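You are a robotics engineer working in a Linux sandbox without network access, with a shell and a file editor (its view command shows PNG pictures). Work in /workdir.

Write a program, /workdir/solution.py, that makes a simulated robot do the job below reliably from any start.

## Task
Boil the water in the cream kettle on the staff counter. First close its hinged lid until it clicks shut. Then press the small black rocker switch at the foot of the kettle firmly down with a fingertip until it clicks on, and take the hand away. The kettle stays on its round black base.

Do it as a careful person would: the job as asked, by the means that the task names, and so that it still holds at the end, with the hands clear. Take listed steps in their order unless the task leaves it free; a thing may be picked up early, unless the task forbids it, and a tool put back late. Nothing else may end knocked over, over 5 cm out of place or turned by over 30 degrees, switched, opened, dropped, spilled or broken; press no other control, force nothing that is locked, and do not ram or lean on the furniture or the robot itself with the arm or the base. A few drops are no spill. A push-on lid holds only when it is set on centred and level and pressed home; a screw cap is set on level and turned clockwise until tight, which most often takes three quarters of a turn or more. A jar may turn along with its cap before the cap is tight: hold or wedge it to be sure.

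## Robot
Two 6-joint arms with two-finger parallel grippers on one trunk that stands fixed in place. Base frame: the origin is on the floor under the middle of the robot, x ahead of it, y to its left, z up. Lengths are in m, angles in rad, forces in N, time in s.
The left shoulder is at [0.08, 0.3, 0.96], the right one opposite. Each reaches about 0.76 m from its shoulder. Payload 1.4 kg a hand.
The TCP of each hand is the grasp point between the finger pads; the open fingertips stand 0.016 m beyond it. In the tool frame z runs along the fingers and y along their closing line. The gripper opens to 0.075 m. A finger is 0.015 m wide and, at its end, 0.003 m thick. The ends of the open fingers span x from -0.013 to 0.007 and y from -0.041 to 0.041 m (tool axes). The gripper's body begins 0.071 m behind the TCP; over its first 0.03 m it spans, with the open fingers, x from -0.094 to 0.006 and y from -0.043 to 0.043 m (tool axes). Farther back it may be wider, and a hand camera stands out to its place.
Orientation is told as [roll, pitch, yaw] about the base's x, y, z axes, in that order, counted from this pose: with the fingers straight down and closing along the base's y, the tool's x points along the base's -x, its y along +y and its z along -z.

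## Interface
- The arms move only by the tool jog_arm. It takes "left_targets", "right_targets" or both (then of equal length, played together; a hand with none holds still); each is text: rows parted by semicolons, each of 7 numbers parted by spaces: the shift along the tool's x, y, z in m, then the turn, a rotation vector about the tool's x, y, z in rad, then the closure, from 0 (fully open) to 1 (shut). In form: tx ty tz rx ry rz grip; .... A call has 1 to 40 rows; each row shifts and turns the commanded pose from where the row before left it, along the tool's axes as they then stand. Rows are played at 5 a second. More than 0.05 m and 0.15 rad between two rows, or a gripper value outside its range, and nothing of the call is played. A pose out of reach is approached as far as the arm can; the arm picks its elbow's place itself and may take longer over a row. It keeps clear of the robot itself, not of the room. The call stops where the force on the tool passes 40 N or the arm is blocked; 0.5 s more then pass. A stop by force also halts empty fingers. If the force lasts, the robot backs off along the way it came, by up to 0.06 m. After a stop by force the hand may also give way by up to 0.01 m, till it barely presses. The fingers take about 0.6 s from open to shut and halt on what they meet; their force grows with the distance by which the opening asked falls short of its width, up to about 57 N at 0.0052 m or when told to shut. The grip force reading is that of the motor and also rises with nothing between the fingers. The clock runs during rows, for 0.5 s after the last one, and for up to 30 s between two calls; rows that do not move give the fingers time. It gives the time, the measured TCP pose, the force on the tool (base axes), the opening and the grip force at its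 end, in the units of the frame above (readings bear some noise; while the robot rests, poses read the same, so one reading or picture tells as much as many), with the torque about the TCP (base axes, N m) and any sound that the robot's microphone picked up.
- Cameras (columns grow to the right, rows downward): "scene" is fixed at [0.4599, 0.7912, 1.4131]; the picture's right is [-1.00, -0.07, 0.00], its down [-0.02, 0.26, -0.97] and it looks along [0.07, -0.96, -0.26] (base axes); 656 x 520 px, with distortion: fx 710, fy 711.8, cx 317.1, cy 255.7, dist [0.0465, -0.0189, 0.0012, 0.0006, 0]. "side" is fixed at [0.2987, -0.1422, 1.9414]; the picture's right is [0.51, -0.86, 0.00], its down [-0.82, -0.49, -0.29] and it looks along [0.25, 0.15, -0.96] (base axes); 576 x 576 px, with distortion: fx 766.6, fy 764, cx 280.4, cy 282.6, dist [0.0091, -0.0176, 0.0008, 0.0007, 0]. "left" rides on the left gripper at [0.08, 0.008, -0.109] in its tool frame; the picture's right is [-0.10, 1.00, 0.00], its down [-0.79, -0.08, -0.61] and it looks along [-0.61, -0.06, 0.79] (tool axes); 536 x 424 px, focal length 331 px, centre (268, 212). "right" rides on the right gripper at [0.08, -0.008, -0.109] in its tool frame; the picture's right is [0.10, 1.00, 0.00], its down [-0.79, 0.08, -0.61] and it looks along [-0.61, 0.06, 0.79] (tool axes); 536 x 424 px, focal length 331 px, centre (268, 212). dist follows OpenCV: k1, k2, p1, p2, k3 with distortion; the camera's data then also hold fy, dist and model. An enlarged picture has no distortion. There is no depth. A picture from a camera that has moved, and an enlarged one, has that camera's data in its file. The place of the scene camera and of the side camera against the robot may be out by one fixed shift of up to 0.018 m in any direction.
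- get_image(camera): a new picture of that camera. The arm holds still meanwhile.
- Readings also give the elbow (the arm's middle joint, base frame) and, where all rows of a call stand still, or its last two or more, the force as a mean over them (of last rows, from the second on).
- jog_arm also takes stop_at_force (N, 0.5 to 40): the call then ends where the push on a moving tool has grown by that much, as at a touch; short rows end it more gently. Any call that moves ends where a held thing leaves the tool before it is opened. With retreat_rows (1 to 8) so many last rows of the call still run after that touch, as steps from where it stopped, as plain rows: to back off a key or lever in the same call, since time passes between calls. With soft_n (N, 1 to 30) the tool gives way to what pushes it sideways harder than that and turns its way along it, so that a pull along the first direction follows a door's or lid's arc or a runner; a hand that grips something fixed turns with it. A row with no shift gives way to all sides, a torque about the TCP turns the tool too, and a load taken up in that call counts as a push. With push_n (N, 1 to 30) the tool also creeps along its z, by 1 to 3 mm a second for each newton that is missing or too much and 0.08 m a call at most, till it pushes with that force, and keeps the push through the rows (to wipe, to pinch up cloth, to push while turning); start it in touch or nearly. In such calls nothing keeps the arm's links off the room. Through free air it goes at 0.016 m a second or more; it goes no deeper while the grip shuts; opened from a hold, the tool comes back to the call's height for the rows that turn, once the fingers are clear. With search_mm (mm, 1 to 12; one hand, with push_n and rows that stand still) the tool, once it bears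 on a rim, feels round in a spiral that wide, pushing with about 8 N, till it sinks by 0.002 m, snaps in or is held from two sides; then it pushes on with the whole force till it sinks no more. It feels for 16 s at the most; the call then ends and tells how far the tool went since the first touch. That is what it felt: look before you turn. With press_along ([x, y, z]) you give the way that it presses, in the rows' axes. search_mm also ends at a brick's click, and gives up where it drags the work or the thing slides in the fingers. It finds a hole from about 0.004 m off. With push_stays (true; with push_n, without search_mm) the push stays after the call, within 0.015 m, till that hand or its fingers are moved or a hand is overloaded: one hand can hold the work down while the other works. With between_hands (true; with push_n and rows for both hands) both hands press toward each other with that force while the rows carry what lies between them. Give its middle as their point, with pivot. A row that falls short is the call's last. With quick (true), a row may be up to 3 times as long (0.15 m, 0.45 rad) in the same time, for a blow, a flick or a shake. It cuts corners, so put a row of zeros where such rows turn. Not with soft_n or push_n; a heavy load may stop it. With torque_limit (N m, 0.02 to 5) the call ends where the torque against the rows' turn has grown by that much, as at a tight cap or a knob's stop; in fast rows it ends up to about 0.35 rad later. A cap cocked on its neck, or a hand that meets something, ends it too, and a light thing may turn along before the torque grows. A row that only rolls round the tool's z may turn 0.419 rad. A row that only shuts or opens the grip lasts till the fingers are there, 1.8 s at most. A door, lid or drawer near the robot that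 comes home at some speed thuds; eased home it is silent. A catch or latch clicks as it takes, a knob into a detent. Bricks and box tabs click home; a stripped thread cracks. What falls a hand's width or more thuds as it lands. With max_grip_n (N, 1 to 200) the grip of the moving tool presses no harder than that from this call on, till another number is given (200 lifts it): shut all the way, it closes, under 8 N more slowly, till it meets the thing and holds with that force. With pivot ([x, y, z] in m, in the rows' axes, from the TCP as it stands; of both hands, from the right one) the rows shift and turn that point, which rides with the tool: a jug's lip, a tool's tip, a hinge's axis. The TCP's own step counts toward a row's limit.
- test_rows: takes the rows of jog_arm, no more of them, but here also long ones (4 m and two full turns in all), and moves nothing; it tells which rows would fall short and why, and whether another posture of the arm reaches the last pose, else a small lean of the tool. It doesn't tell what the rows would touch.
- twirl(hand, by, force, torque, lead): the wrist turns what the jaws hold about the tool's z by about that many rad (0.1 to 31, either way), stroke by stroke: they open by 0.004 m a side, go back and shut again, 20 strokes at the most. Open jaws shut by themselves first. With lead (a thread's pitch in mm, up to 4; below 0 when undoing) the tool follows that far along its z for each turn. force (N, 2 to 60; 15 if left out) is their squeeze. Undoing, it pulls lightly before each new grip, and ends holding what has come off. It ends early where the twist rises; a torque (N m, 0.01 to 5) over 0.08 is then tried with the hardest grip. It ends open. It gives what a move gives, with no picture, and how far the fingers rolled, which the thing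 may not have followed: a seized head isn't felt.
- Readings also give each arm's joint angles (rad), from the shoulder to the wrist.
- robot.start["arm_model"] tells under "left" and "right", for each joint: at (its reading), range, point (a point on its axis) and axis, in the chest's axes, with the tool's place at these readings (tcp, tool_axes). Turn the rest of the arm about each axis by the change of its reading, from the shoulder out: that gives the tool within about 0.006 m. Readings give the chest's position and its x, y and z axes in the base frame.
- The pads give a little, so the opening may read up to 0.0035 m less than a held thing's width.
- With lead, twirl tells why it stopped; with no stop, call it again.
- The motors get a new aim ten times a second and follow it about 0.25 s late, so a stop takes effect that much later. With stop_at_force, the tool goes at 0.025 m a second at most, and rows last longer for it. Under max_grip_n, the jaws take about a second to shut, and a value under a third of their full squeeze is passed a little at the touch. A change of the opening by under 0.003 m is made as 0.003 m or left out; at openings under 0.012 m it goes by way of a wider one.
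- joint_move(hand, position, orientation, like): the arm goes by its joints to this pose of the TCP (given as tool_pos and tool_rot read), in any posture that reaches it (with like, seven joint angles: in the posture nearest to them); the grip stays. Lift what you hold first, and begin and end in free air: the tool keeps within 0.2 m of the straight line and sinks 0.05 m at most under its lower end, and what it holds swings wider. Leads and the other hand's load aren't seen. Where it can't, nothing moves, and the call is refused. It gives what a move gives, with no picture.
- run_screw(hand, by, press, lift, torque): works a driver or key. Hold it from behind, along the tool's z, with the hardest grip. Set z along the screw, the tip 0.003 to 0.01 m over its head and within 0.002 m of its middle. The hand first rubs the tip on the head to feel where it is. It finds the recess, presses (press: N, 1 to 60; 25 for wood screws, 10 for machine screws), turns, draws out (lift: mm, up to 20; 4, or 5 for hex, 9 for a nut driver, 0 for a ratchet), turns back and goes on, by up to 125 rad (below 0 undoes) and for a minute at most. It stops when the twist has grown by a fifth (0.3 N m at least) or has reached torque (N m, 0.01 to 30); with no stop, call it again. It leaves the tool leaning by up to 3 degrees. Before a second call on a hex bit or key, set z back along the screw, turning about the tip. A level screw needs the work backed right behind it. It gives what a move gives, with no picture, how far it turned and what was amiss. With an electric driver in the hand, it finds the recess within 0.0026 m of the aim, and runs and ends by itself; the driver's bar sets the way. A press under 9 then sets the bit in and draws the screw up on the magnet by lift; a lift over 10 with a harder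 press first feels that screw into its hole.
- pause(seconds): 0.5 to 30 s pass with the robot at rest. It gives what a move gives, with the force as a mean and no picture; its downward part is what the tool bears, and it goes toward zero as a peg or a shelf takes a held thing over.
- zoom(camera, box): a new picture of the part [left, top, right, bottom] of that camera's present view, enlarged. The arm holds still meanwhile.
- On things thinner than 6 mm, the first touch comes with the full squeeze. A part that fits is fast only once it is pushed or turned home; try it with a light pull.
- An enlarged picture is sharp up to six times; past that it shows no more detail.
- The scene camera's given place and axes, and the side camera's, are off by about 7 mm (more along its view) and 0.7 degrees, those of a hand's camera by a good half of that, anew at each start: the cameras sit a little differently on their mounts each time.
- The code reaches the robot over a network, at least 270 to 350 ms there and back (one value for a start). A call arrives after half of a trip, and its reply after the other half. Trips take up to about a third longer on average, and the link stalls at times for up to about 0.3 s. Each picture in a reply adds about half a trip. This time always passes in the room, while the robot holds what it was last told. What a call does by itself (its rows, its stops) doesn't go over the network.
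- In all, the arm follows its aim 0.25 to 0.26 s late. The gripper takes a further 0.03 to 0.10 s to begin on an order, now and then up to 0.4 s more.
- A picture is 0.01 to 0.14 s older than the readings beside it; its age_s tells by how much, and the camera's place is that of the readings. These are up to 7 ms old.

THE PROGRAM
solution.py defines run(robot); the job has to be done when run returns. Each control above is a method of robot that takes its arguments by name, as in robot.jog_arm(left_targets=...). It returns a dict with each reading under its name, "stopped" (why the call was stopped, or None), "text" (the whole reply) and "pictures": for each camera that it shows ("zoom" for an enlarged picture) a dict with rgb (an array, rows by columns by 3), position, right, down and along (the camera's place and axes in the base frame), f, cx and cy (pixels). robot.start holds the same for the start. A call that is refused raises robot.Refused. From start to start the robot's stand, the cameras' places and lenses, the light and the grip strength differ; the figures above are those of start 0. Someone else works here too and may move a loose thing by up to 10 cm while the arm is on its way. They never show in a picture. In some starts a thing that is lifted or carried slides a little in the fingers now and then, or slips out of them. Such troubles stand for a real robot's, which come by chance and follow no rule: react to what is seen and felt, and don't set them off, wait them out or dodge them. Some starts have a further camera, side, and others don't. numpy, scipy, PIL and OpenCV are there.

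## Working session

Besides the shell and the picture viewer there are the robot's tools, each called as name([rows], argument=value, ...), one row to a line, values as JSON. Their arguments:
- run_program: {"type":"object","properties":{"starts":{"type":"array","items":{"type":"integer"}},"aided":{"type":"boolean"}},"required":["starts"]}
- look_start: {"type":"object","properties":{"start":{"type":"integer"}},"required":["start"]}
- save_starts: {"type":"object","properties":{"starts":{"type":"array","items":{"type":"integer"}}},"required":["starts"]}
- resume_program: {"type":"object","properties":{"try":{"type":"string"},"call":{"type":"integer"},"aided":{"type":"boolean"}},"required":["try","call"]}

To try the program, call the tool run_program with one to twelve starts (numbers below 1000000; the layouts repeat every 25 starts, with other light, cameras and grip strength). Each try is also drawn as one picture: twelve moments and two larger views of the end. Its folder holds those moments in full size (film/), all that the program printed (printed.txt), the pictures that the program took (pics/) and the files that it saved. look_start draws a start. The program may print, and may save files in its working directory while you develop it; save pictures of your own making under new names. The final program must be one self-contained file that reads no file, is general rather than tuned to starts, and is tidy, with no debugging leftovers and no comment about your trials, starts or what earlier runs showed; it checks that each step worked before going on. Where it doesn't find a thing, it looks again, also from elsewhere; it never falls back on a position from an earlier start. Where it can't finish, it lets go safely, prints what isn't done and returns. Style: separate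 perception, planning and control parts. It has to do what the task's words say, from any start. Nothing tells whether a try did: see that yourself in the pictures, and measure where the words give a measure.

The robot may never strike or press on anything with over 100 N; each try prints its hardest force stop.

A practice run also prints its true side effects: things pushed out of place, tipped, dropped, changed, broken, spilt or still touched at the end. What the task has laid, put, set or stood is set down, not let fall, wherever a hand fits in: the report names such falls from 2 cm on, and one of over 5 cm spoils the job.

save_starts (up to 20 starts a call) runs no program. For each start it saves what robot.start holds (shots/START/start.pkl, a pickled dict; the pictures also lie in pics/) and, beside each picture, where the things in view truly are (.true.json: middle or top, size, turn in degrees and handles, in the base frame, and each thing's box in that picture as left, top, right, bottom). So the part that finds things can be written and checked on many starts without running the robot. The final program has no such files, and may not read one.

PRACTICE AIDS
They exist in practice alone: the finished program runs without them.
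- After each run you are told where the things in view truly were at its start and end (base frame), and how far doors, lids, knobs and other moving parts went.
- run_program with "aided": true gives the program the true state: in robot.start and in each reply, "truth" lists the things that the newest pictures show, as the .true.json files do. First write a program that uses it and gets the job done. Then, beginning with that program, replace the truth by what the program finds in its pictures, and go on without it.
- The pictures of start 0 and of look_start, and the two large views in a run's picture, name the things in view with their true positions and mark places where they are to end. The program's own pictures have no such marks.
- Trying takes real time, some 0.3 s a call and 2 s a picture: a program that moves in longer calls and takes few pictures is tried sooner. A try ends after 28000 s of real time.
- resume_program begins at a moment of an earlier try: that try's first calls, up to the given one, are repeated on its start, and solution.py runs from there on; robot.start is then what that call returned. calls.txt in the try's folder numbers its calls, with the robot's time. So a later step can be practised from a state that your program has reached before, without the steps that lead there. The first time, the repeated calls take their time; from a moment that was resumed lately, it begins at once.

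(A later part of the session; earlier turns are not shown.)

```bash
cd /workdir; cat > summ.py <<'E'
import pickle,json,glob,sys,numpy as np
ids=sorted(int(p.split('/')[1]) for p in glob.glob('shots/*'))
for i in ids:
    if i<20: continue
    s=pickle.load(open(f'shots/{i}/start.pkl','rb'))
    T={t['name']:t for t in json.load(open(f'shots/{i}/pics/000_scene.true.json'))['things']}
    P=s['pictures']
    print(i,'side' in P,T['kettle base']['centre'],T['kettle']['yaw'],T['kettle']['size'],T['kettle lid']['now'],T['kettle switch']['handles'],P['scene']['position'],P['scene']['f'],P['scene']['rgb'].shape,P['right']['f'],P['right']['rgb'].shape, 'dist' in P['right'])
E
python3 summ.py
```

```text
20 True [0.69, 0.0, 0.871] -90.0 [0.219, 0.156, 0.196] 81.8 [[0.589, -0.058, 0.902]] [0.7369 1.1236 1.4564] 710.0 (520, 656, 3) 331.0 (424, 536, 3) False
21 True [0.69, 0.0, 0.871] -90.0 [0.219, 0.156, 0.196] 81.8 [[0.589, -0.058, 0.902]] [0.3744 0.7637 1.4592] 710.0 (520, 656, 3) 331.0 (424, 536, 3) False
22 True [0.69, 0.0, 0.871] -90.0 [0.219, 0.156, 0.196] 81.8 [[0.589, -0.058, 0.902]] [0.6213 0.7867 1.4207] 710.0 (520, 656, 3) 331.0 (424, 536, 3) False
23 True [0.69, 0.0, 0.871] -90.0 [0.219, 0.156, 0.196] 81.8 [[0.589, -0.058, 0.902]] [0.8239 0.7043 1.474 ] 710.0 (520, 656, 3) 331.0 (424, 536, 3) False
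24 True [0.69, 0.0, 0.871] -90.0 [0.219, 0.156, 0.196] 81.8 [[0.589, -0.058, 0.902]] [0.6573 0.7901 1.3795] 710.0 (520, 656, 3) 331.0 (424, 536, 3) False
25 True [0.69, -0.05, 0.871] -90.0 [0.219, 0.156, 0.196] 81.8 [[0.589, -0.108, 0.902]] [0.8081 0.7394 1.4099] 710.0 (520, 656, 3) 331.0 (424, 536, 3) False
26 True [0.69, 0.05, 0.871] -90.0 [0.219, 0.156, 0.196] 81.8 [[0.589, -0.008, 0.902]] [0.7693 1.0685 1.5983] 710.0 (520, 656, 3) 331.0 (424, 536, 3) False
27 True [0.69, 0.0, 0.871] -90.0 [0.219, 0.156, 0.196] 81.8 [[0.589, -0.058, 0.902]] [-0.4693  1.1975  1.4881] 710.0 (520, 656, 3) 331.0 (424, 536, 3) False
28 True [0.69, -0.05, 0.871] -90.0 [0.219, 0.156, 0.196] 81.8 [[0.589, -0.108, 0.902]] [0.5439 0.8124 1.3559] 710.0 (520, 656, 3) 331.0 (424, 536, 3) False
103 True [0.69, -0.05, 0.871] -90.0 [0.219, 0.156, 0.196] 81.8 [[0.589, -0.108, 0.902]] [0.7512 0.7731 1.3599] 710.0 (520, 656, 3) 331.0 (424, 536, 3) False
256 True [0.69, -0.05, 0.871] -90.0 [0.219, 0.156, 0.196] 81.8 [[0.589, -0.108, 0.902]] [0.6567 0.7897 1.3926] 710.0 (520, 656, 3) 331.0 (424, 536, 3) False
1007 True [0.69, 0.05, 0.871] -90.0 [0.219, 0.156, 0.196] 81.8 [[0.589, -0.008, 0.902]] [0.8484 0.6935 1.4816] 710.0 (520, 656, 3) 331.0 (424, 536, 3) False
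5010 True [0.69, 0.0, 0.871] -90.0 [0.219, 0.156, 0.196] 81.8 [[0.589, -0.058, 0.902]] [0.7772 0.7877 1.2636] 710.0 (520, 656, 3) 331.0 (424, 536, 3) False
20011 True [0.69, 0.05, 0.871] -90.0 [0.219, 0.156, 0.196] 81.8 [[0.589, -0.008, 0.902]] [0.5411 0.7815 1.4469] 710.0 (520, 656, 3) 331.0 (424, 536, 3) False
77713 True [0.69, 0.05, 0.871] -90.0 [0.219, 0.156, 0.196] 81.8 [[0.589, -0.008, 0.902]] [0.5346 0.7697 1.4787] 710.0 (520, 656, 3) 331.0 (424, 536, 3) False
123456 True [0.69, -0.05, 0.871] -90.0 [0.219, 0.156, 0.196] 81.8 [[0.589, -0.108, 0.902]] [0.3895 0.7848 1.4085] 710.0 (520, 656, 3) 331.0 (424, 536, 3) False
500015 True [0.69, 0.05, 0.871] -90.0 [0.219, 0.156, 0.196] 81.8 [[0.589, -0.008, 0.902]] [0.6845 0.7882 1.3719] 710.0 (520, 656, 3) 331.0 (424, 536, 3) False
654321 True [0.69, 0.0, 0.871] -90.0 [0.219, 0.156, 0.196] 81.8 [[0.589, -0.058, 0.902]] [0.6901 0.8049 1.2864] 710.0 (520, 656, 3) 331.0 (424, 536, 3) False
900018 True [0.69, 0.0, 0.871] -90.0 [0.219, 0.156, 0.196] 81.8 [[0.589, -0.058, 0.902]] [0.5996 0.79   1.4191] 710.0 (520, 656, 3) 331.0 (424, 536, 3) False
999999 True [0.69, 0.0, 0.871] -90.0 [0.219, 0.156, 0.196] 81.8 [[0.589, -0.058, 0.902]] [0.5296 0.7769 1.4598] 710.0 (520, 656, 3) 331.0 (424, 536, 3) False
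```

```bash
cd /workdir; mkdir -p dev; cat > dev/kin.py <<'E'
import numpy as np
from scipy.spatial.transform import Rotation as Rot
from scipy.optimize import least_squares
R0=np.diag([-1.,1,-1])
def rpy2R(r): return Rot.from_euler('xyz',r).as_matrix()@R0
def R2rpy(R): return Rot.from_matrix(R@R0).as_euler('xyz')
class Kin:
    def __init__(s,m,chest):
        s.at=np.array(m['at']);s.rng=np.array(m['range']);s.pt=np.array(m['point'])+chest;s.ax=np.array(m['axis'])
        s.tcp=np.array(m['tcp'])+chest;s.R=np.array(m['tool_axes']).T
        s.free=[i for i in range(7) if s.rng[i,1]>s.rng[i,0]]
    def fk(s,q):
        p=s.tcp.copy();R=s.R.copy()
        for i in reversed(s.free):
            Q=Rot.from_rotvec(s.ax[i]/np.linalg.norm(s.ax[i])*(q[i]-s.at[i])).as_matrix()
            p=s.pt[i]+Q@(p-s.pt[i]);R=Q@R
        return p,R
    def ik(s,p,R,q0=None):
        q=np.array(s.at if q0 is None else q0,float)
        def f(x):
            q[s.free]=x;a,B=s.fk(q)
            return np.r_[a-p,0.2*Rot.from_matrix(B@R.T).as_rotvec()]
        lo,hi=s.rng[s.free].T
        r=least_squares(f,np.clip(q[s.free],lo+1e-3,hi-1e-3),bounds=(lo,hi))
        q[s.free]=r.x
        return q,np.linalg.norm(r.fun)
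def aim(az,dip,roll=0):
    return Rot.from_euler('z',az).as_matrix()@Rot.from_euler('y',dip-np.pi/2).as_matrix()@R0@Rot.from_euler('z',roll).as_matrix()
E
cat > dev/t1.py <<'E'
import pickle,sys; sys.path.insert(0,'dev')
from kin import *
np.set_printoptions(precision=3,suppress=True)
s=pickle.load(open('shots/0/start.pkl','rb'))
for h,sy in(('right',-.3),('left',.3)):
  K=Kin(s['arm_model'][h],np.array([0,0,.96]))
  for y0 in(-.05,0,.05):
    for name,tip in(('lidback',[.69,y0-.09,1.17]),('knob',[.69,y0+.01,1.10]),('lidfront',[.69,y0+.04,1.08]),('sw',[.589,y0-.058,.9])):
        az=np.arctan2(tip[1]-sy,tip[0]-.06); ok=[]
        for dip in range(0,91,5):
            R=aim(az,np.radians(dip)); q,e=K.ik(np.array(tip)-.016*R[:,2],R)
            if e<1e-3: ok.append(dip);ql=q
        print(h,y0,name,ok[:1],ok[-1:],ql)
E
python3 dev/t1.py
cat > solution.py <<'E'
import numpy as np, pickle
from scipy.spatial.transform import Rotation as Rot
R0=np.diag([-1.,1,-1])
def rpy2R(r): return Rot.from_euler('xyz',r).as_matrix()@R0
def R2rpy(R): return Rot.from_matrix(R@R0).as_euler('xyz')
def aim(az,dip,roll=0):
    return Rot.from_euler('z',az).as_matrix()@Rot.from_euler('y',dip-np.pi/2).as_matrix()@R0@Rot.from_euler('z',roll).as_matrix()
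def proj(c,p):
    d=np.array(p)-c['position']; z=d@c['along']
    return c['cx']+c['f']*(d@c['right'])/z, c['cy']+c['f']*(d@c['down'])/z, z
def run(robot):
    log=[]
    T={t['name']:t for t in robot.start['truth']} if isinstance(robot.start['truth'],list) else {t['name']:t for t in robot.start['truth']['things']}
    b=T['kettle base']['centre']
    def rec(n,r):
        log.append((n,r)); print('##',n,[k for k in r if k not in robot.start],{k:v['rgb'].shape for k,v in r['pictures'].items()}); print(r['text'][:900])
    for cam in('scene','side'):
        c=robot.start['pictures'][cam]
        for p,h in(([b[0],b[1]-.02,1.02],.19),(T['kettle switch']['centre'],.06),(T['kettle lid']['centre'],.09)):
            u,v,z=proj(c,p); w=c['f']*h/z
            H,W=c['rgb'].shape[:2]
            try: rec('zoom '+cam,robot.zoom(camera=cam,box=[int(max(0,u-w)),int(max(0,v-w)),int(min(W,u+w)),int(min(H,v+w))]))
            except robot.Refused as e: print('ref',e)
    rec('jog',robot.jog_arm(right_targets='0 0 -0.04 0 0 0 1;0 0 -0.04 0 0 0 1;0 0 -0.04 0 0 0 1;0 0 0 0 0 0 1'))
    for p,dip in(([.48,-.17,1.03],45),([.52,-.14,1.0],50),([.5,-.17,1.15],40),([.56,-.12,.96],45),([.48,-.17,1.03],45)):
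        az=np.arctan2(p[1]+.3,p[0]-.06)
        try:
            rec('jm',robot.joint_move(hand='right',position=p,orientation=list(map(float,R2rpy(aim(az,np.radians(dip)))))))
            rec('img',robot.get_image(camera='right'))
            rec('img',robot.get_image(camera='scene'))
        except robot.Refused as e: print('ref',e)
    pickle.dump(log,open('log.pkl','wb'))
E
```

```text
right -0.05 lidback [0] [15] [ 0.249  0.702  0.     0.625  0.505  1.571 -0.   ]
right -0.05 knob [0] [20] [ 0.391  0.894  0.     0.494  0.532  1.571 -0.   ]
right -0.05 lidfront [0] [20] [ 0.431  0.943  0.     0.486  0.49   1.571 -0.   ]
right -0.05 sw [0] [65] [ 0.348  1.053  0.     0.518  1.135  1.571 -0.   ]
right 0 lidback [0] [10] [ 0.322  0.671  0.     0.771  0.303  1.571 -0.   ]
right 0 knob [0] [15] [ 0.457  0.919  0.     0.533  0.38   1.571 -0.   ]
right 0 lidfront [0] [15] [ 0.495  1.009  0.     0.445  0.379  1.571 -0.   ]
right 0 sw [0] [60] [ 0.429  1.007  0.     0.634  0.977  1.571 -0.   ]
right 0.05 lidback [0] [10] [ 0.391  0.829  0.     0.488  0.428  1.571 -0.   ]
right 0.05 knob [0] [10] [ 0.519  1.023  0.     0.422  0.3    1.571 -0.   ]
right 0.05 lidfront [0] [5] [ 0.554  0.99   0.     0.657  0.011  1.571 -0.   ]
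right 0.05 sw [0] [55] [ 0.504  1.009  0.     0.665  0.857  1.571 -0.   ]
left -0.05 lidback [] [] [ 0.504  1.009  0.     0.665  0.857  1.571 -0.   ]
left -0.05 knob [0] [10] [0.495 0.902 0.    0.652 0.191 1.571 0.   ]
left -0.05 lidfront [0] [15] [0.457 0.86  0.    0.724 0.248 1.571 0.   ]
left -0.05 sw [0] [40] [ 0.657  1.041  0.     0.751  0.478  1.571 -0.   ]
left 0 lidback [] [] [ 0.657  1.041  0.     0.751  0.478  1.571 -0.   ]
left 0 knob [0] [15] [0.431 0.833 0.    0.692 0.308 1.571 0.   ]
left 0 lidfront [0] [20] [0.391 0.82  0.    0.714 0.386 1.571 0.   ]
left 0 sw [0] [50] [ 0.595  1.17   0.     0.395  0.879  1.571 -0.   ]
left 0.05 lidback [0] [0] [0.495 0.868 0.    0.606 0.097 1.571 0.   ]
left 0.05 knob [0] [20] [0.364 0.813 0.    0.644 0.463 1.571 0.   ]
left 0.05 lidfront [0] [25] [ 0.322  0.829  0.     0.618  0.56   1.571 -0.   ]
left 0.05 sw [0] [55] [ 0.527  1.097  0.     0.496  0.938  1.571 -0.   ]
```

run_program(starts=[0], aided=true)

```text
start 0: the program ran to its end; ended at 16 s after 22 calls; force stops 0; side effects: none; picture: runs/003_start0/film.png
truly, at the start (base frame, m): kettle lid middle [0.691, -0.103, 1.132], turned to 81.8 degrees (shut 0.0, open 82.0); kettle switch middle [0.593, -0.105, 0.898], turned to -0.0 degrees (shut 0.0, open 14.0); mug middle [0.72, -0.4, 0.907], turned -155.0 degrees; microwave timer dial middle [0.74, 0.326, 0.957], turned to 0.0 degrees (shut 0.0, open 300.0); kettle middle [0.69, -0.081, 0.974], turned -90.0 degrees; microwave power dial middle [0.74, 0.326, 1.054], turned to 180.0 degrees (shut 0.0, open 180.0); kettle base middle [0.69, -0.05, 0.871], turned -90.0 degrees; mug middle [0.72, -0.55, 0.907], turned -129.0 degrees; spoon drawer middle [0.718, 0.5, 0.718],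 slid to 0.0 (shut 0.0, open 0.36)
truly, at the end (base frame, m): kettle lid middle [0.691, -0.103, 1.132], turned to 81.8 degrees (shut 0.0, open 82.0); kettle switch middle [0.593, -0.105, 0.898], turned to -0.0 degrees (shut 0.0, open 14.0); kettle middle [0.69, -0.081, 0.974], turned -90.0 degrees; kettle base middle [0.69, -0.05, 0.871], turned -90.0 degrees; microwave timer dial middle [0.74, 0.326, 0.957], turned to 0.0 degrees (shut 0.0, open 300.0); mug middle [0.72, -0.4, 0.907], turned -155.0 degrees; microwave power dial middle [0.74, 0.326, 1.054], turned to 180.0 degrees (shut 0.0, open 180.0); spoon drawer middle [0.718, 0.5, 0.718], slid to 0.0 (shut 0.0, open 0.36)
truly, parts that move: kettle lid turns from 0 (shut) to 82 (open) degrees: 81.8 at the start, 81.8 to 81.8 on the way, 81.8 at the end; kettle switch turns from 0 (shut) to 14 (open) degrees: -0 at the start, -0 to -0 on the way, -0 at the end; microwave timer dial turns from 0 (shut) to 300 (open) degrees: 0 at the start, 0 to 0 on the way, 0 at the end; microwave power dial turns from 0 (shut) to 180 (open) degrees: 180 at the start, 180 to 180 on the way, 180 at the end; spoon drawer slides from 0 (shut) to 360 (open) mm: 0 at the start, 0 to 0 on the way, 0 at the end
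ht': (424, 536, 3)}
taken
## img ['taken'] {'scene': (520, 656, 3)}
taken
## jm [] {}
t: 10.6
left_tool_pos: [0.3976, 0.2996, 0.8853]
left_tool_rot: [0.009, -0.003, -0.009]
left_force: [0.3, -0.5, 0.1]
left_torque: [0.01, 0.0, 0.02]
left_grip_width: 0.0749
left_finger_force: 0.0
left_joint angles: [0.005, 0.464, 0.0, 1.628, 1.045, 1.58, -0.003]
left_elbow: [0.1979, 0.2988, 1.196]
right_tool_pos: [0.4996, -0.1679, 1.1528]
right_tool_rot: [-0.002, -0.882, 0.291]
right_force: [-2.8, 0.2, -2.4]
right_torque: [0.01, -0.11, -0.01]
right_grip_width: 0.0
right_finger_force: 43.7
right_joint angles: [0.291, 0.234, 0.0, 1.07, 0.956, 1.573, 0.0]
right_elbow: [0.1379, -0.2769, 1.2169]
chest position: [-0.0001, 0.0, 0.96]
chest axes: [[1.0, 0.0, -0.0001], [0.0, 1.0, 0.0], [0.0001, 0.0, 1.0]]
## img ['taken'] {'right': (424, 536, 3)}
taken
## img ['taken'] {'scene': (520, 656, 3)}
taken
## jm [] {}
t: 12.8
left_tool_pos: [0.3976, 0.2998, 0.8853]
left_tool_rot: [0.009, -0.003, -0.009]
left_force: [-0.3, -0.3, 0.4]
left_torque: [-0.01, 0.0, 0.02]
left_grip_width: 0.0749
left_finger_force: 0.0
left_joint angles: [0.005, 0.464, 0.0, 1.628, 1.045, 1.58, -0.003]
left_elbow: [0.1979, 0.2988, 1.196]
right_tool_pos: [0.5597, -0.1221, 0.9523]
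right_tool_rot: [-0.003, -0.763, 0.342]
right_force: [3.8, 0.9, 0.1]
right_torque: [-0.05, 0.15, 0.02]
right_grip_width: 0.0
right_finger_force: 43.7
right_joint angles: [0.342, 0.499, 0.0, 1.452, 0.426, 1.574, 0.0]
right_elbow: [0.1979, -0.2508, 1.1923]
chest position: [-0.0001, 0.0, 0.96]
chest axes: [[1.0, 0.0, -0.0001], [0.0, 1.0, 0.0], [0.0001, 0.0, 1.0]]
## img ['taken'] {'right': (424, 536, 3)}
taken
## img ['taken'] {'scene': (520, 656, 3)}
taken
## jm [] {}
t: 15.2
left_tool_pos: [0.3976, 0.2996, 0.8853]
left_tool_rot: [0.009, -0.003, -0.009]
left_force: [0.1, -0.2, 0.7]
left_torque: [0.03, 0.01, -0.04]
left_grip_width: 0.0749
left_finger_force: 0.1
left_joint angles: [0.005, 0.464, 0.0, 1.628, 1.045, 1.58, -0.003]
left_elbow: [0.1979, 0.2988, 1.196]
right_tool_pos: [0.4825, -0.1674, 1.0354]
right_tool_rot: [0.0, -0.801, 0.305]
right_force: [1.5, 1.9, 1.9]
right_torque: [0.05, -0.11, -0.04]
right_grip_width: 0.0
right_finger_force: 44.1
right_joint angles: [0.304, 0.11, 0.0, 1.655, 0.576, 1.571, 0.0]
right_elbow: [0.1069, -0.2851, 1.2219]
chest position: [-0.0001, 0.0, 0.96]
chest axes: [[1.0, 0.0, 0.0], [0.0, 1.0, 0.0], [0.0, 0.0, 1.0]]
## img ['taken'] {'right': (424, 536, 3)}
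taken
## img ['taken'] {'scene': (520, 656, 3)}
taken
```

```bash
cd /workdir; ls runs/003_start0 runs/003_start0/pics; cat runs/003_start0/calls.txt | cut -c1-200; python3 -c "
import pickle
L=pickle.load(open('runs/003_start0/log.pkl','rb'))
for n,r in L[:7]: print(n,list(r), {c:{a:(b.shape if a=='rgb' else b) for a,b in p.items()} for c,p in r['pictures'].items()})
from PIL import Image
M=Image.new('RGB',(1950,1300))
for j,(n,r) in enumerate(L[:6]):
    im=Image.fromarray(r['pictures']['zoom']['rgb']); im.thumbnail((650,650)); M.paste(im,((j%3)*650,(j//3)*650))
M.save('pics/z.png')
M=Image.new('RGB',(4*536,424+424))
k=0
R=[r['pictures']['right']['rgb'] for n,r in L if n=='img' and 'right' in r['pictures']]
S=[r['pictures']['scene']['rgb'] for n,r in L if n=='img' and 'scene' in r['pictures']]
for j in range(4):
    M.paste(Image.fromarray(R[j]),(j*536,0)); im=Image.fromarray(S[j]); im.thumbnail((536,424)); M.paste(im,(j*536,424))
M.save('pics/h.png')
"
```

```text
runs/003_start0:
calls.txt
film
film.png
log.pkl
pics
printed.txt
solution.py

runs/003_start0/pics:
000_left.json
000_left.png
000_right.json
000_right.png
000_scene.json
000_scene.png
000_side.json
000_side.png
001_zoom.json
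001_zoom.png
002_zoom.json
002_zoom.png
003_zoom.json
003_zoom.png
004_zoom.json
004_zoom.png
005_zoom.json
005_zoom.png
006_zoom.json
006_zoom.png
010_right.json
010_right.png
011_scene.json
011_scene.png
013_right.json
013_right.png
014_scene.json
014_scene.png
016_right.json
016_right.png
017_scene.json
017_scene.png
019_right.json
019_right.png
020_scene.json
020_scene.png
022_right.json
022_right.png
023_scene.json
023_scene.png
1 0.2 s zoom
2 0.7 s zoom
3 1.2 s zoom
4 1.8 s zoom
5 2.3 s zoom
6 2.8 s zoom
7 4.6 s jog_arm
8 6.0 s joint_move
9 6.3 s get_image
10 6.9 s get_image
11 8.3 s joint_move
12 8.6 s get_image
13 9.1 s get_image
14 10.6 s joint_move
15 10.9 s get_image
16 11.4 s get_image
17 12.8 s joint_move
18 13.2 s get_image
19 13.7 s get_image
20 15.2 s joint_move
21 15.5 s get_image
22 16.0 s get_image
zoom scene ['stopped', 'text', '1.85 times; it has an f, cx and cy of its own', 'truth', 'pictures'] {'zoom': {'position': array([0.4599, 0.7912, 1.4131]), 'right': array([-0.9975, -0.071 ,  0.    ]), 'down': array([-0.0186,  0.261 , -0.9652]), 'along': array([ 0.0685, -0.9627, -0.2616]), 'f': 1313.8, 'cx': 560.7, 'cy': 54.7, 'age_s': 0.099, 'rgb': (521, 656, 3)}}
zoom scene ['stopped', 'text', '6.28 times; it has an f, cx and cy of its own', 'truth', 'pictures'] {'zoom': {'position': array([0.4599, 0.7912, 1.4131]), 'right': array([-0.9975, -0.071 ,  0.    ]), 'down': array([-0.0186,  0.261 , -0.9652]), 'along': array([ 0.0685, -0.9627, -0.2616]), 'f': 4459.0, 'cx': 635.5, 'cy': -882.6, 'age_s': 0.123, 'rgb': (521, 656, 3)}}
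zoom scene ['stopped', 'text', '3.87 times; it has an f, cx and cy of its own', 'truth', 'pictures'] {'zoom': {'position': array([0.4599, 0.7912, 1.4131]), 'right': array([-0.9975, -0.071 ,  0.    ]), 'down': array([-0.0186,  0.261 , -0.9652]), 'along': array([ 0.0685, -0.9627, -0.2616]), 'f': 2750.8, 'cx': 811.4, 'cy': 164.8, 'age_s': 0.114, 'rgb': (521, 656, 3)}}
zoom side ['stopped', 'text', '1.95 times; it has an f, cx and cy of its own', 'truth', 'pictures'] {'zoom': {'position': array([ 0.2987, -0.1422,  1.9414]), 'right': array([ 0.5131, -0.8583,  0.    ]), 'down': array([-0.821 , -0.4908, -0.2916]), 'along': array([ 0.2502,  0.1496, -0.9566]), 'f': 1496.6, 'cx': 80.1, 'cy': 422.3, 'age_s': 0.108, 'rgb': (576, 576, 3)}}
zoom side ['stopped', 'text', '6.75 times; it has an f, cx and cy of its own', 'truth', 'pictures'] {'zoom': {'position': array([ 0.2987, -0.1422,  1.9414]), 'right': array([ 0.5131, -0.8583,  0.    ]), 'down': array([-0.821 , -0.4908, -0.2916]), 'along': array([ 0.2502,  0.1496, -0.9566]), 'f': 5177.8, 'cx': -280.0, 'cy': 78.5, 'age_s': 0.129, 'rgb': (576, 576, 3)}}
zoom side ['stopped', 'text', '3.66 times; it has an f, cx and cy of its own', 'truth', 'pictures'] {'zoom': {'position': array([ 0.2987, -0.1422,  1.9414]), 'right': array([ 0.5131, -0.8583,  0.    ]), 'down': array([-0.821 , -0.4908, -0.2916]), 'along': array([ 0.2502,  0.1496, -0.9566]), 'f': 2803.3, 'cx': -245.7, 'cy': 625.7, 'age_s': 0.12, 'rgb': (576, 576, 3)}}
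jog ['stopped', 'text', 't', 'left_tool_pos', 'left_tool_rot', 'left_force', 'left_torque', 'left_grip_width', 'left_finger_force', 'left_joint angles', 'left_elbow', 'right_tool_pos', 'right_tool_rot', 'right_force', 'right_torque', 'right_grip_width', 'right_finger_force', 'right_joint angles', 'right_elbow', "right joints allow a turn about the tool's z of", 'chest position', 'chest axes', 'truth', 'pictures'] {}
```

View /workdir/pics/z.png

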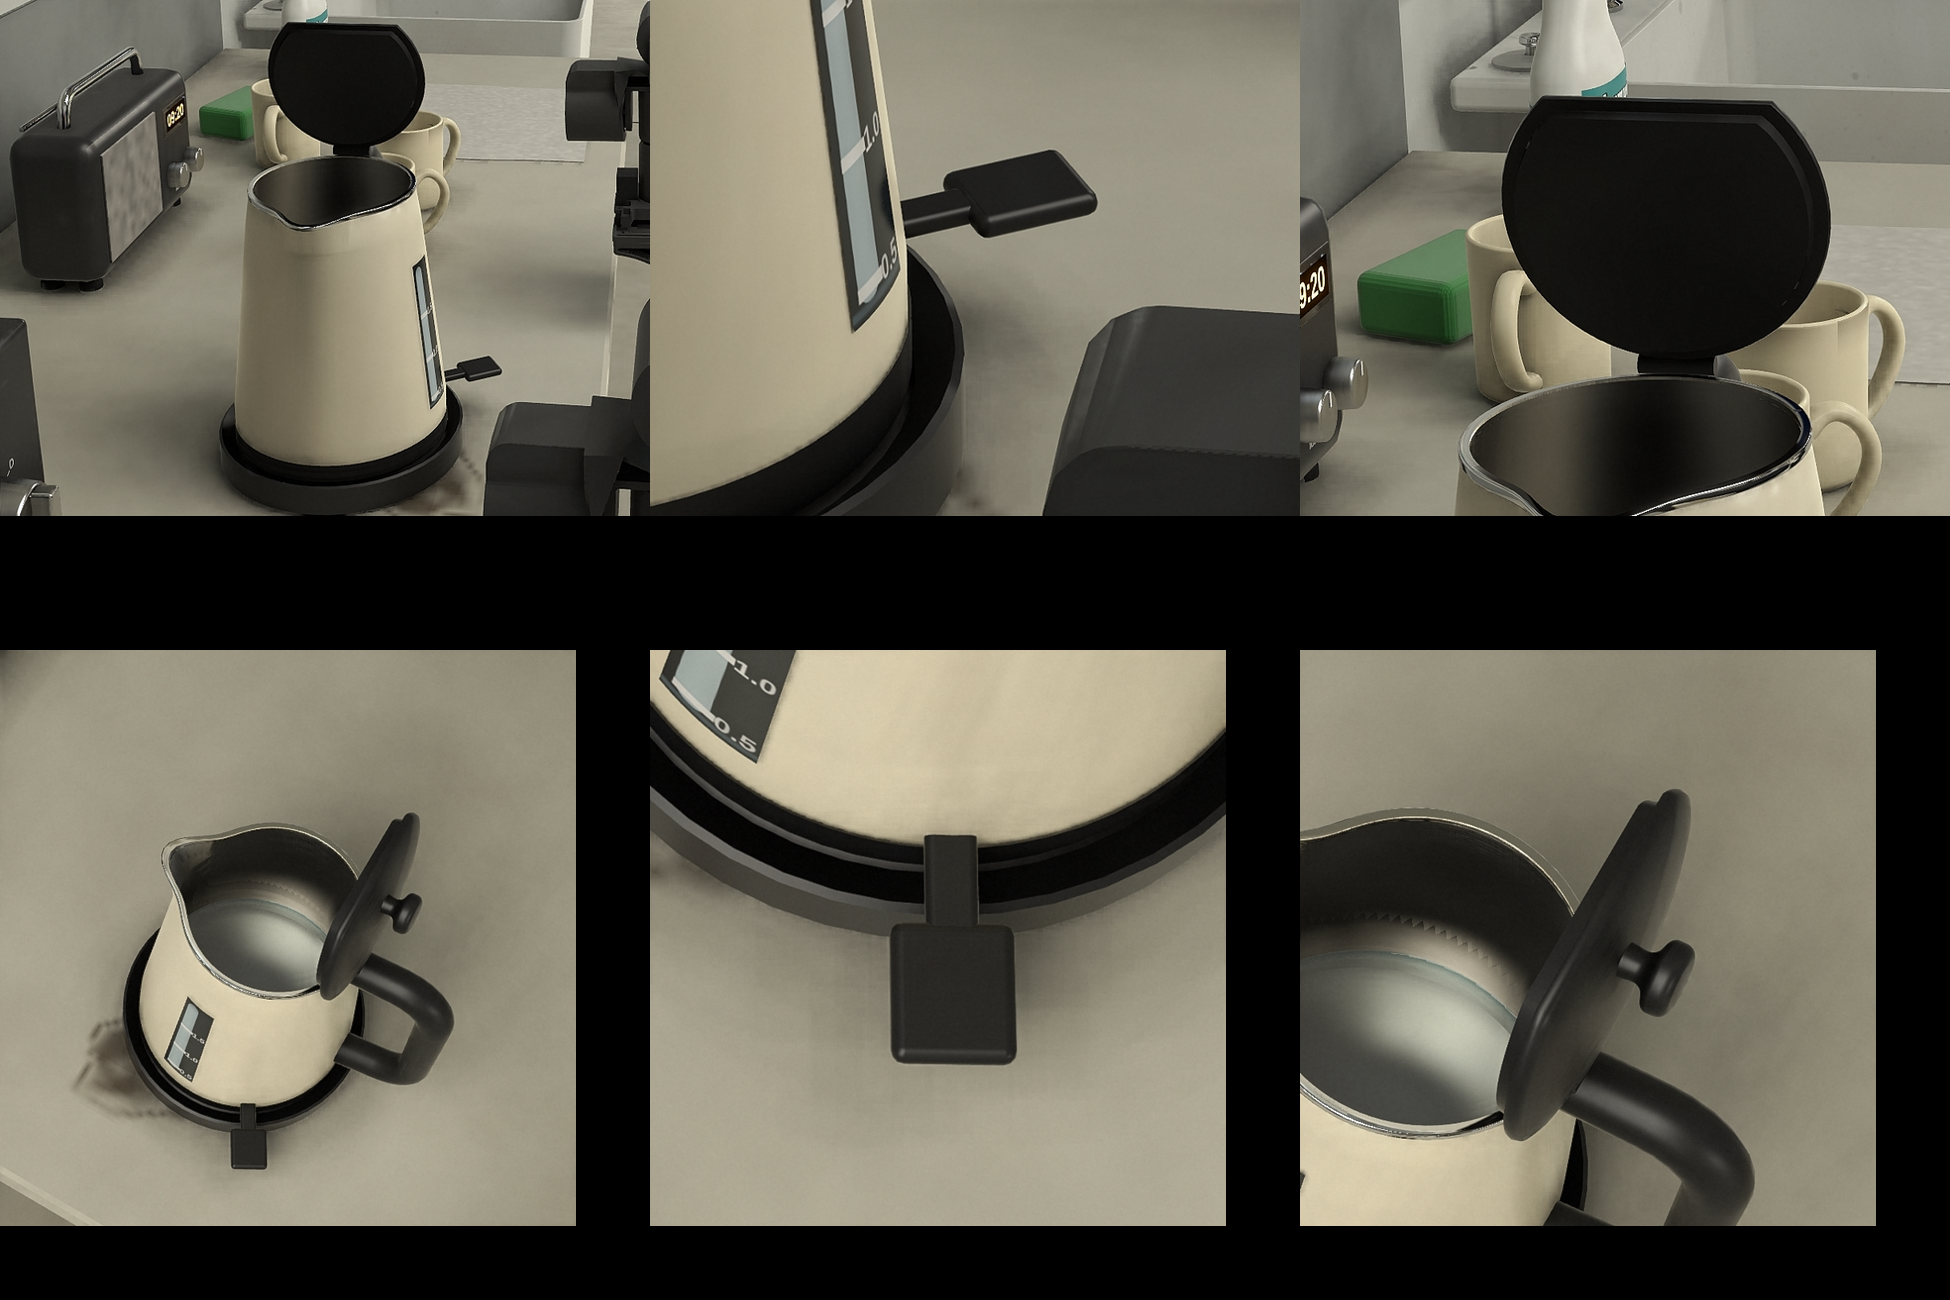

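View /workdir/pics/h.png

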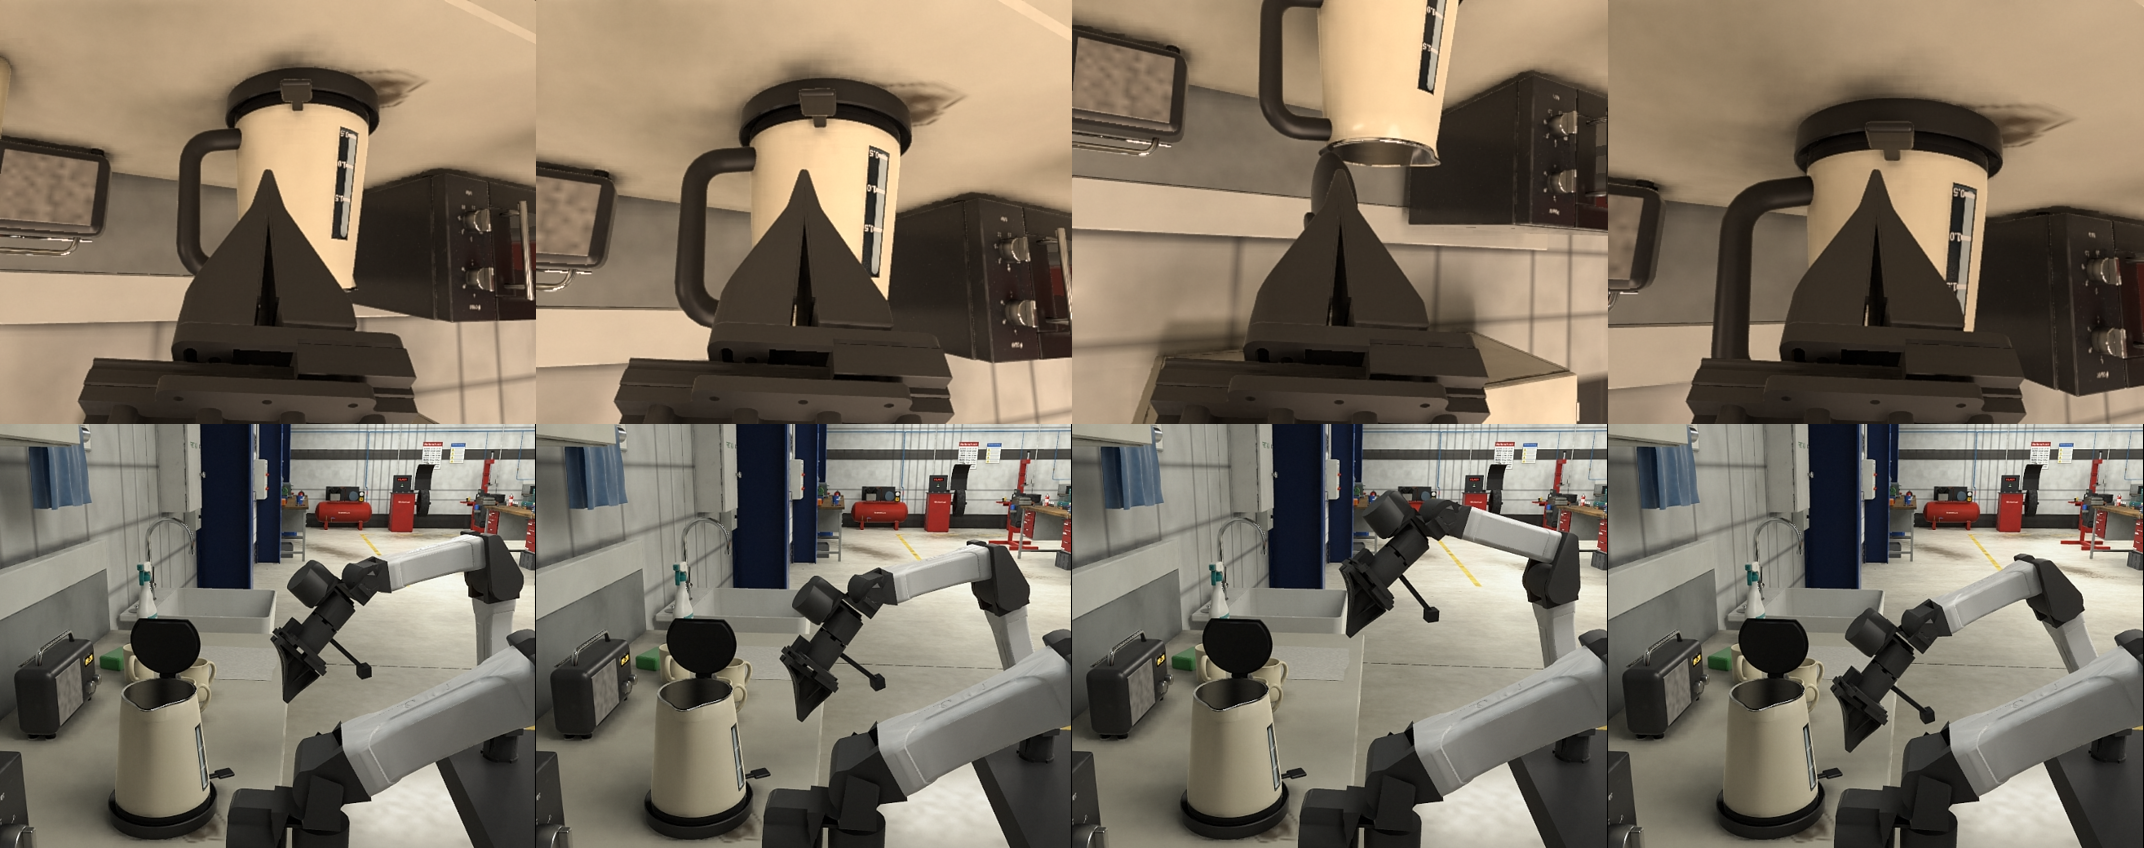

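```bash
cd /workdir; cat > dev/head.py <<'E'
import numpy as np, pickle
from scipy.spatial.transform import Rotation as Rot
np.set_printoptions(precision=4,suppress=True,linewidth=200)
R0=np.diag([-1.,1,-1])
def rpy2R(r): return Rot.from_euler('xyz',r).as_matrix()@R0
def R2rpy(R): return Rot.from_matrix(R@R0).as_euler('xyz')
def aim(az,dip,roll=0):
    return Rot.from_euler('z',az).as_matrix()@Rot.from_euler('y',dip-np.pi/2).as_matrix()@R0@Rot.from_euler('z',roll).as_matrix()
TIP=np.array([.004,0,.016])
LOG=[]
def truth(r):
    t=r.get('truth') or []
    if isinstance(t,dict): t=t['things']
    return {x['name']:x for x in t}
class Arm:
    def __init__(s,robot,h):
        s.robot=robot;s.h=h;s.r=robot.start;s.p,s.R=s.meas()
    def meas(s): return np.array(s.r[s.h+'_tool_pos']),rpy2R(s.r[s.h+'_tool_rot'])
    def tip(s):
        p,R=s.meas();return p+R@TIP
    def go(s,way,name='',step=.03,grip=1,hold=0,pic=None,**kw):
        rows=[];p,R=s.p,s.R
        for tip,R1 in way:
            p1=np.array(tip)-R1@TIP;w=Rot.from_matrix(R.T@R1).as_rotvec()
            n=max(1,int(np.ceil(max(np.linalg.norm(p1-p)/step,np.linalg.norm(w)/.12))))
            d=(p1-p)/n
            for i in range(n):
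                rows.append([*(R.T@d),*(w/n),grip]);R=R@Rot.from_rotvec(w/n).as_matrix()
            p=p1
        rows+=[[0]*6+[grip]]*hold
        for i in range(0,len(rows),40):
            s.r=s.robot.jog_arm(**{s.h+'_targets':';'.join(' '.join('%.5f'%v for v in r) for r in rows[i:i+40])},**kw)
        s.p,s.R=p,R
        r=s.r;h=s.h
        T={}
        LOG.append((name,r))
        for c in pic or []:
            q=s.robot.get_image(camera=c);T.update(truth(q));LOG.append((name+' pic',q))
        extra={k:v for k,v in r.items() if k not in s.robot.start and 'allow' not in k}
        print(name,'t',r['t'],'cmd',p+R@TIP,'tip',s.tip(),'drot',np.degrees(Rot.from_matrix(s.meas()[1]@R.T).as_rotvec()).round(1),'F',r[h+'_force'],'stop',r['stopped'],extra,'lid',T.get('kettle lid',{}).get('now'),'sw',T.get('kettle switch',{}).get('now'),T.get('kettle',{}).get('centre'),T.get('kettle',{}).get('yaw'),T.get('kettle',{}).get('tilt'))
        return r
E
cat dev/head.py > solution.py; cat >> solution.py <<'E'
def run(robot):
    T=truth(robot.start);b=np.array(T['kettle base']['centre']);H=np.array(T['kettle lid']['pivot'])
    A=Arm(robot,'right')
    az=np.arctan2(b[1]+.3,b[0]-.06)+.05
    R=aim(az,np.radians(10))
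    def lid(a,r=.085,n=.008,x=-.02):
        a=np.radians(a);return H+[x,r*np.cos(a)-n*np.sin(a),r*np.sin(a)+n*np.cos(a)]
    A.go([([.42,-.28,1.05],aim(.1,1.0)),([.52,b[1]-.16,1.17],R)],'pre',pic=['right'],max_grip_n=15)
    A.go([(lid(82,.095,.045),R)],'behind',pic=['right','scene'])
    for a in(75,60,45,30,15,8):
        A.go([(lid(a),R)],'arc%d'%a,step=.006,pic=['scene','right'])
    for n in(.01,.005,0,-.005,-.01,-.015,-.02,-.03,-.04):
        r=A.go([(lid(0,n=n),R)],'press%.3f'%n,step=.003,pic=['right'])
        if 'click' in r['text']: print(r['text']);break
    A.go([(lid(0,n=.05),R)],'up',pic=['scene','right'])
    S=np.array(T['kettle switch']['handles'][0])
    az=np.arctan2(S[1]+.3,S[0]-.06);R2=aim(az,np.radians(50));u=np.array([np.cos(az),np.sin(az),0])
    A.go([(lid(0,n=.05)-.13*u,R),(S-.05*u+[0,0,.08],R2)],'presw',pic=['right'])
    A.go([(S+[0,0,.03],R2)],'over',step=.015,pic=['right','scene'])
    for n in(.01,.005,0,-.005,-.01,-.015,-.02,-.025,-.03):
        r=A.go([(S+[0,0,n],R2)],'sw%.3f'%n,step=.003,pic=['right','scene'])
        if 'click' in r['text']: print(r['text']);break
    A.go([(S+[0,0,.03],R2)],'off',step=.015,pic=['right','scene'])
    A.go([(S-.08*u+[0,0,.08],R2)],'away',pic=['right','scene'])
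    pickle.dump(LOG,open('log.pkl','wb'))
E
```

```text
(no output)
```

run_program(starts=[0], aided=true)

```text
start 0: the program ran to its end; ended at 71 s after 73 calls; force stops 0; side effects: none; picture: runs/004_start0/film.png
truly, at the start (base frame, m): kettle lid middle [0.691, -0.103, 1.132], turned to 81.8 degrees (shut 0.0, open 82.0); kettle switch middle [0.593, -0.105, 0.898], turned to -0.0 degrees (shut 0.0, open 14.0); mug middle [0.72, -0.4, 0.907], turned -155.0 degrees; microwave timer dial middle [0.74, 0.326, 0.957], turned to 0.0 degrees (shut 0.0, open 300.0); kettle middle [0.69, -0.081, 0.974], turned -90.0 degrees; microwave power dial middle [0.74, 0.326, 1.054], turned to 180.0 degrees (shut 0.0, open 180.0); kettle base middle [0.69, -0.05, 0.871], turned -90.0 degrees; mug middle [0.72, -0.55, 0.907], turned -129.0 degrees; spoon drawer middle [0.718, 0.5, 0.718], slid to 0.0 (shut 0.0, open 0.36)
truly, at the end (base frame, m): kettle lid middle [0.691, -0.053, 1.078], turned to 2.9 degrees (shut 0.0, open 82.0); kettle switch middle [0.595, -0.104, 0.889], turned to 14.0 degrees (shut 0.0, open 14.0); kettle middle [0.69, -0.081, 0.974], turned -90.0 degrees; kettle base middle [0.69, -0.05, 0.871], turned -90.0 degrees; mug middle [0.72, -0.4, 0.907], turned -155.0 degrees; microwave timer dial middle [0.74, 0.326, 0.957], turned to 0.0 degrees (shut 0.0, open 300.0); microwave power dial middle [0.74, 0.326, 1.054], turned to 180.0 degrees (shut 0.0, open 180.0); spoon drawer middle [0.718, 0.5, 0.718], slid to 0.0 (shut 0.0, open 0.36)
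truly, parts that move: kettle lid turns from 0 (shut) to 82 (open) degrees: 81.8 at the start, 2.5 to 81.8 on the way, 2.9 at the end; kettle switch turns from 0 (shut) to 14 (open) degrees: -0 at the start, -0 to 14 on the way, 14 at the end; microwave timer dial turns from 0 (shut) to 300 (open) degrees: 0 at the start, 0 to 0 on the way, 0 at the end; microwave power dial turns from 0 (shut) to 180 (open) degrees: 180 at the start, 180 to 180 on the way, 180 at the end; spoon drawer slides from 0 (shut) to 360 (open) mm: 0 at the start, 0 to 0 on the way, 0 at the end
resw t 47.2 cmd [ 0.542  -0.1251  0.982 ] tip [ 0.5407 -0.1265  0.9834] drot [ 0.4 -0.7  0. ] F [-3.0, 0.0, -0.4] stop None {} lid 2.9 sw 0.0 [0.69, -0.081, 0.974] -90.0 0
over t 49.6 cmd [ 0.589 -0.108  0.932] tip [ 0.5857 -0.1103  0.9323] drot [0.1 0.2 0.1] F [-7.4, -1.9, -2.6] stop None {} lid 2.9 sw 0.0 [0.69, -0.081, 0.974] -90.0 0
sw0.010 t 52.9 cmd [ 0.589 -0.108  0.912] tip [ 0.5884 -0.1086  0.9173] drot [ 0.3 -0.3  0.2] F [0.9, 0.2, 2.0] stop None {} lid 2.9 sw 0.0 [0.69, -0.081, 0.974] -90.0 0
sw0.005 t 55.1 cmd [ 0.589 -0.108  0.907] tip [ 0.5886 -0.1081  0.9141] drot [ 0.3 -0.5  0.2] F [1.1, -0.9, 1.4] stop None {} lid 2.9 sw 0.0 [0.69, -0.081, 0.974] -90.0 0
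sw0.000 t 57.4 cmd [ 0.589 -0.108  0.902] tip [ 0.5894 -0.1075  0.9104] drot [ 0.4 -0.6  0.2] F [0.7, 0.2, 1.7] stop None {} lid 2.9 sw 0.0 [0.69, -0.081, 0.974] -90.0 0
sw-0.005 t 59.7 cmd [ 0.589 -0.108  0.897] tip [ 0.5898 -0.1071  0.9087] drot [ 0.4 -0.8  0.2] F [1.4, -0.3, 5.3] stop None {} lid 2.9 sw 0.7 [0.69, -0.081, 0.974] -90.0 0
sw-0.010 t 62.0 cmd [ 0.589 -0.108  0.892] tip [ 0.5898 -0.107   0.9073] drot [ 0.5 -1.   0.3] F [0.9, 0.5, 5.3] stop None {} lid 2.9 sw 2.1 [0.69, -0.081, 0.974] -90.0 0
sw-0.015 t 64.3 cmd [ 0.589 -0.108  0.887] tip [ 0.5887 -0.1079  0.8977] drot [ 0.5 -0.9  0.2] F [-3.9, -1.5, 2.1] stop None {'heard': 'click'} lid 2.9 sw 14.0 [0.69, -0.081, 0.974] -90.0 0
t: 64.3
left_tool_pos: [0.3976, 0.2997, 0.8853]
left_tool_rot: [0.009, -0.003, -0.009]
left_force: [-0.6, 0.2, 0.3]
left_torque: [0.01, 0.01, -0.03]
left_grip_width: 0.0749
left_finger_force: 0.0
left_joint angles: [0.005, 0.464, 0.0, 1.628, 1.045, 1.58, -0.003]
left_elbow: [0.1979, 0.2988, 1.196]
right_tool_pos: [0.5817, -0.1105, 0.9124]
right_tool_rot: [0.004, -0.716, 0.349]
right_force: [-3.9, -1.5, 2.1]
right_torque: [-0.02, 0.05, -0.01]
right_grip_width: 0.0
right_finger_force: 44.0
right_joint angles: [0.347, 0.663, 0.0, 1.33, 0.433, 1.567, -0.002]
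right_elbow: [0.2319, -0.2379, 1.1679]
right joints allow a turn about the tool's z of: [2.094, -2.094]
chest position: [-0.0001, 0.0, 0.96]
chest axes: [[1.0, 0.0, 0.0], [0.0, 1.0, 0.0], [0.0, 0.0, 1.0]]
heard: click
off t 66.9 cmd [ 0.589 -0.108  0.932] tip [ 0.5878 -0.1087  0.9282] drot [0.1 0.3 0.1] F [-3.3, -1.9, -5.8] stop None {} lid 2.9 sw 14.0 [0.69, -0.081, 0.974] -90.0 0
away t 69.6 cmd [ 0.5138 -0.1353  0.982 ] tip [ 0.517  -0.134   0.9774] drot [ 0.2 -0.1  0.1] F [5.8, 1.3, 2.3] stop None {} lid 2.9 sw 14.0 [0.69, -0.081, 0.974] -90.0 0
```

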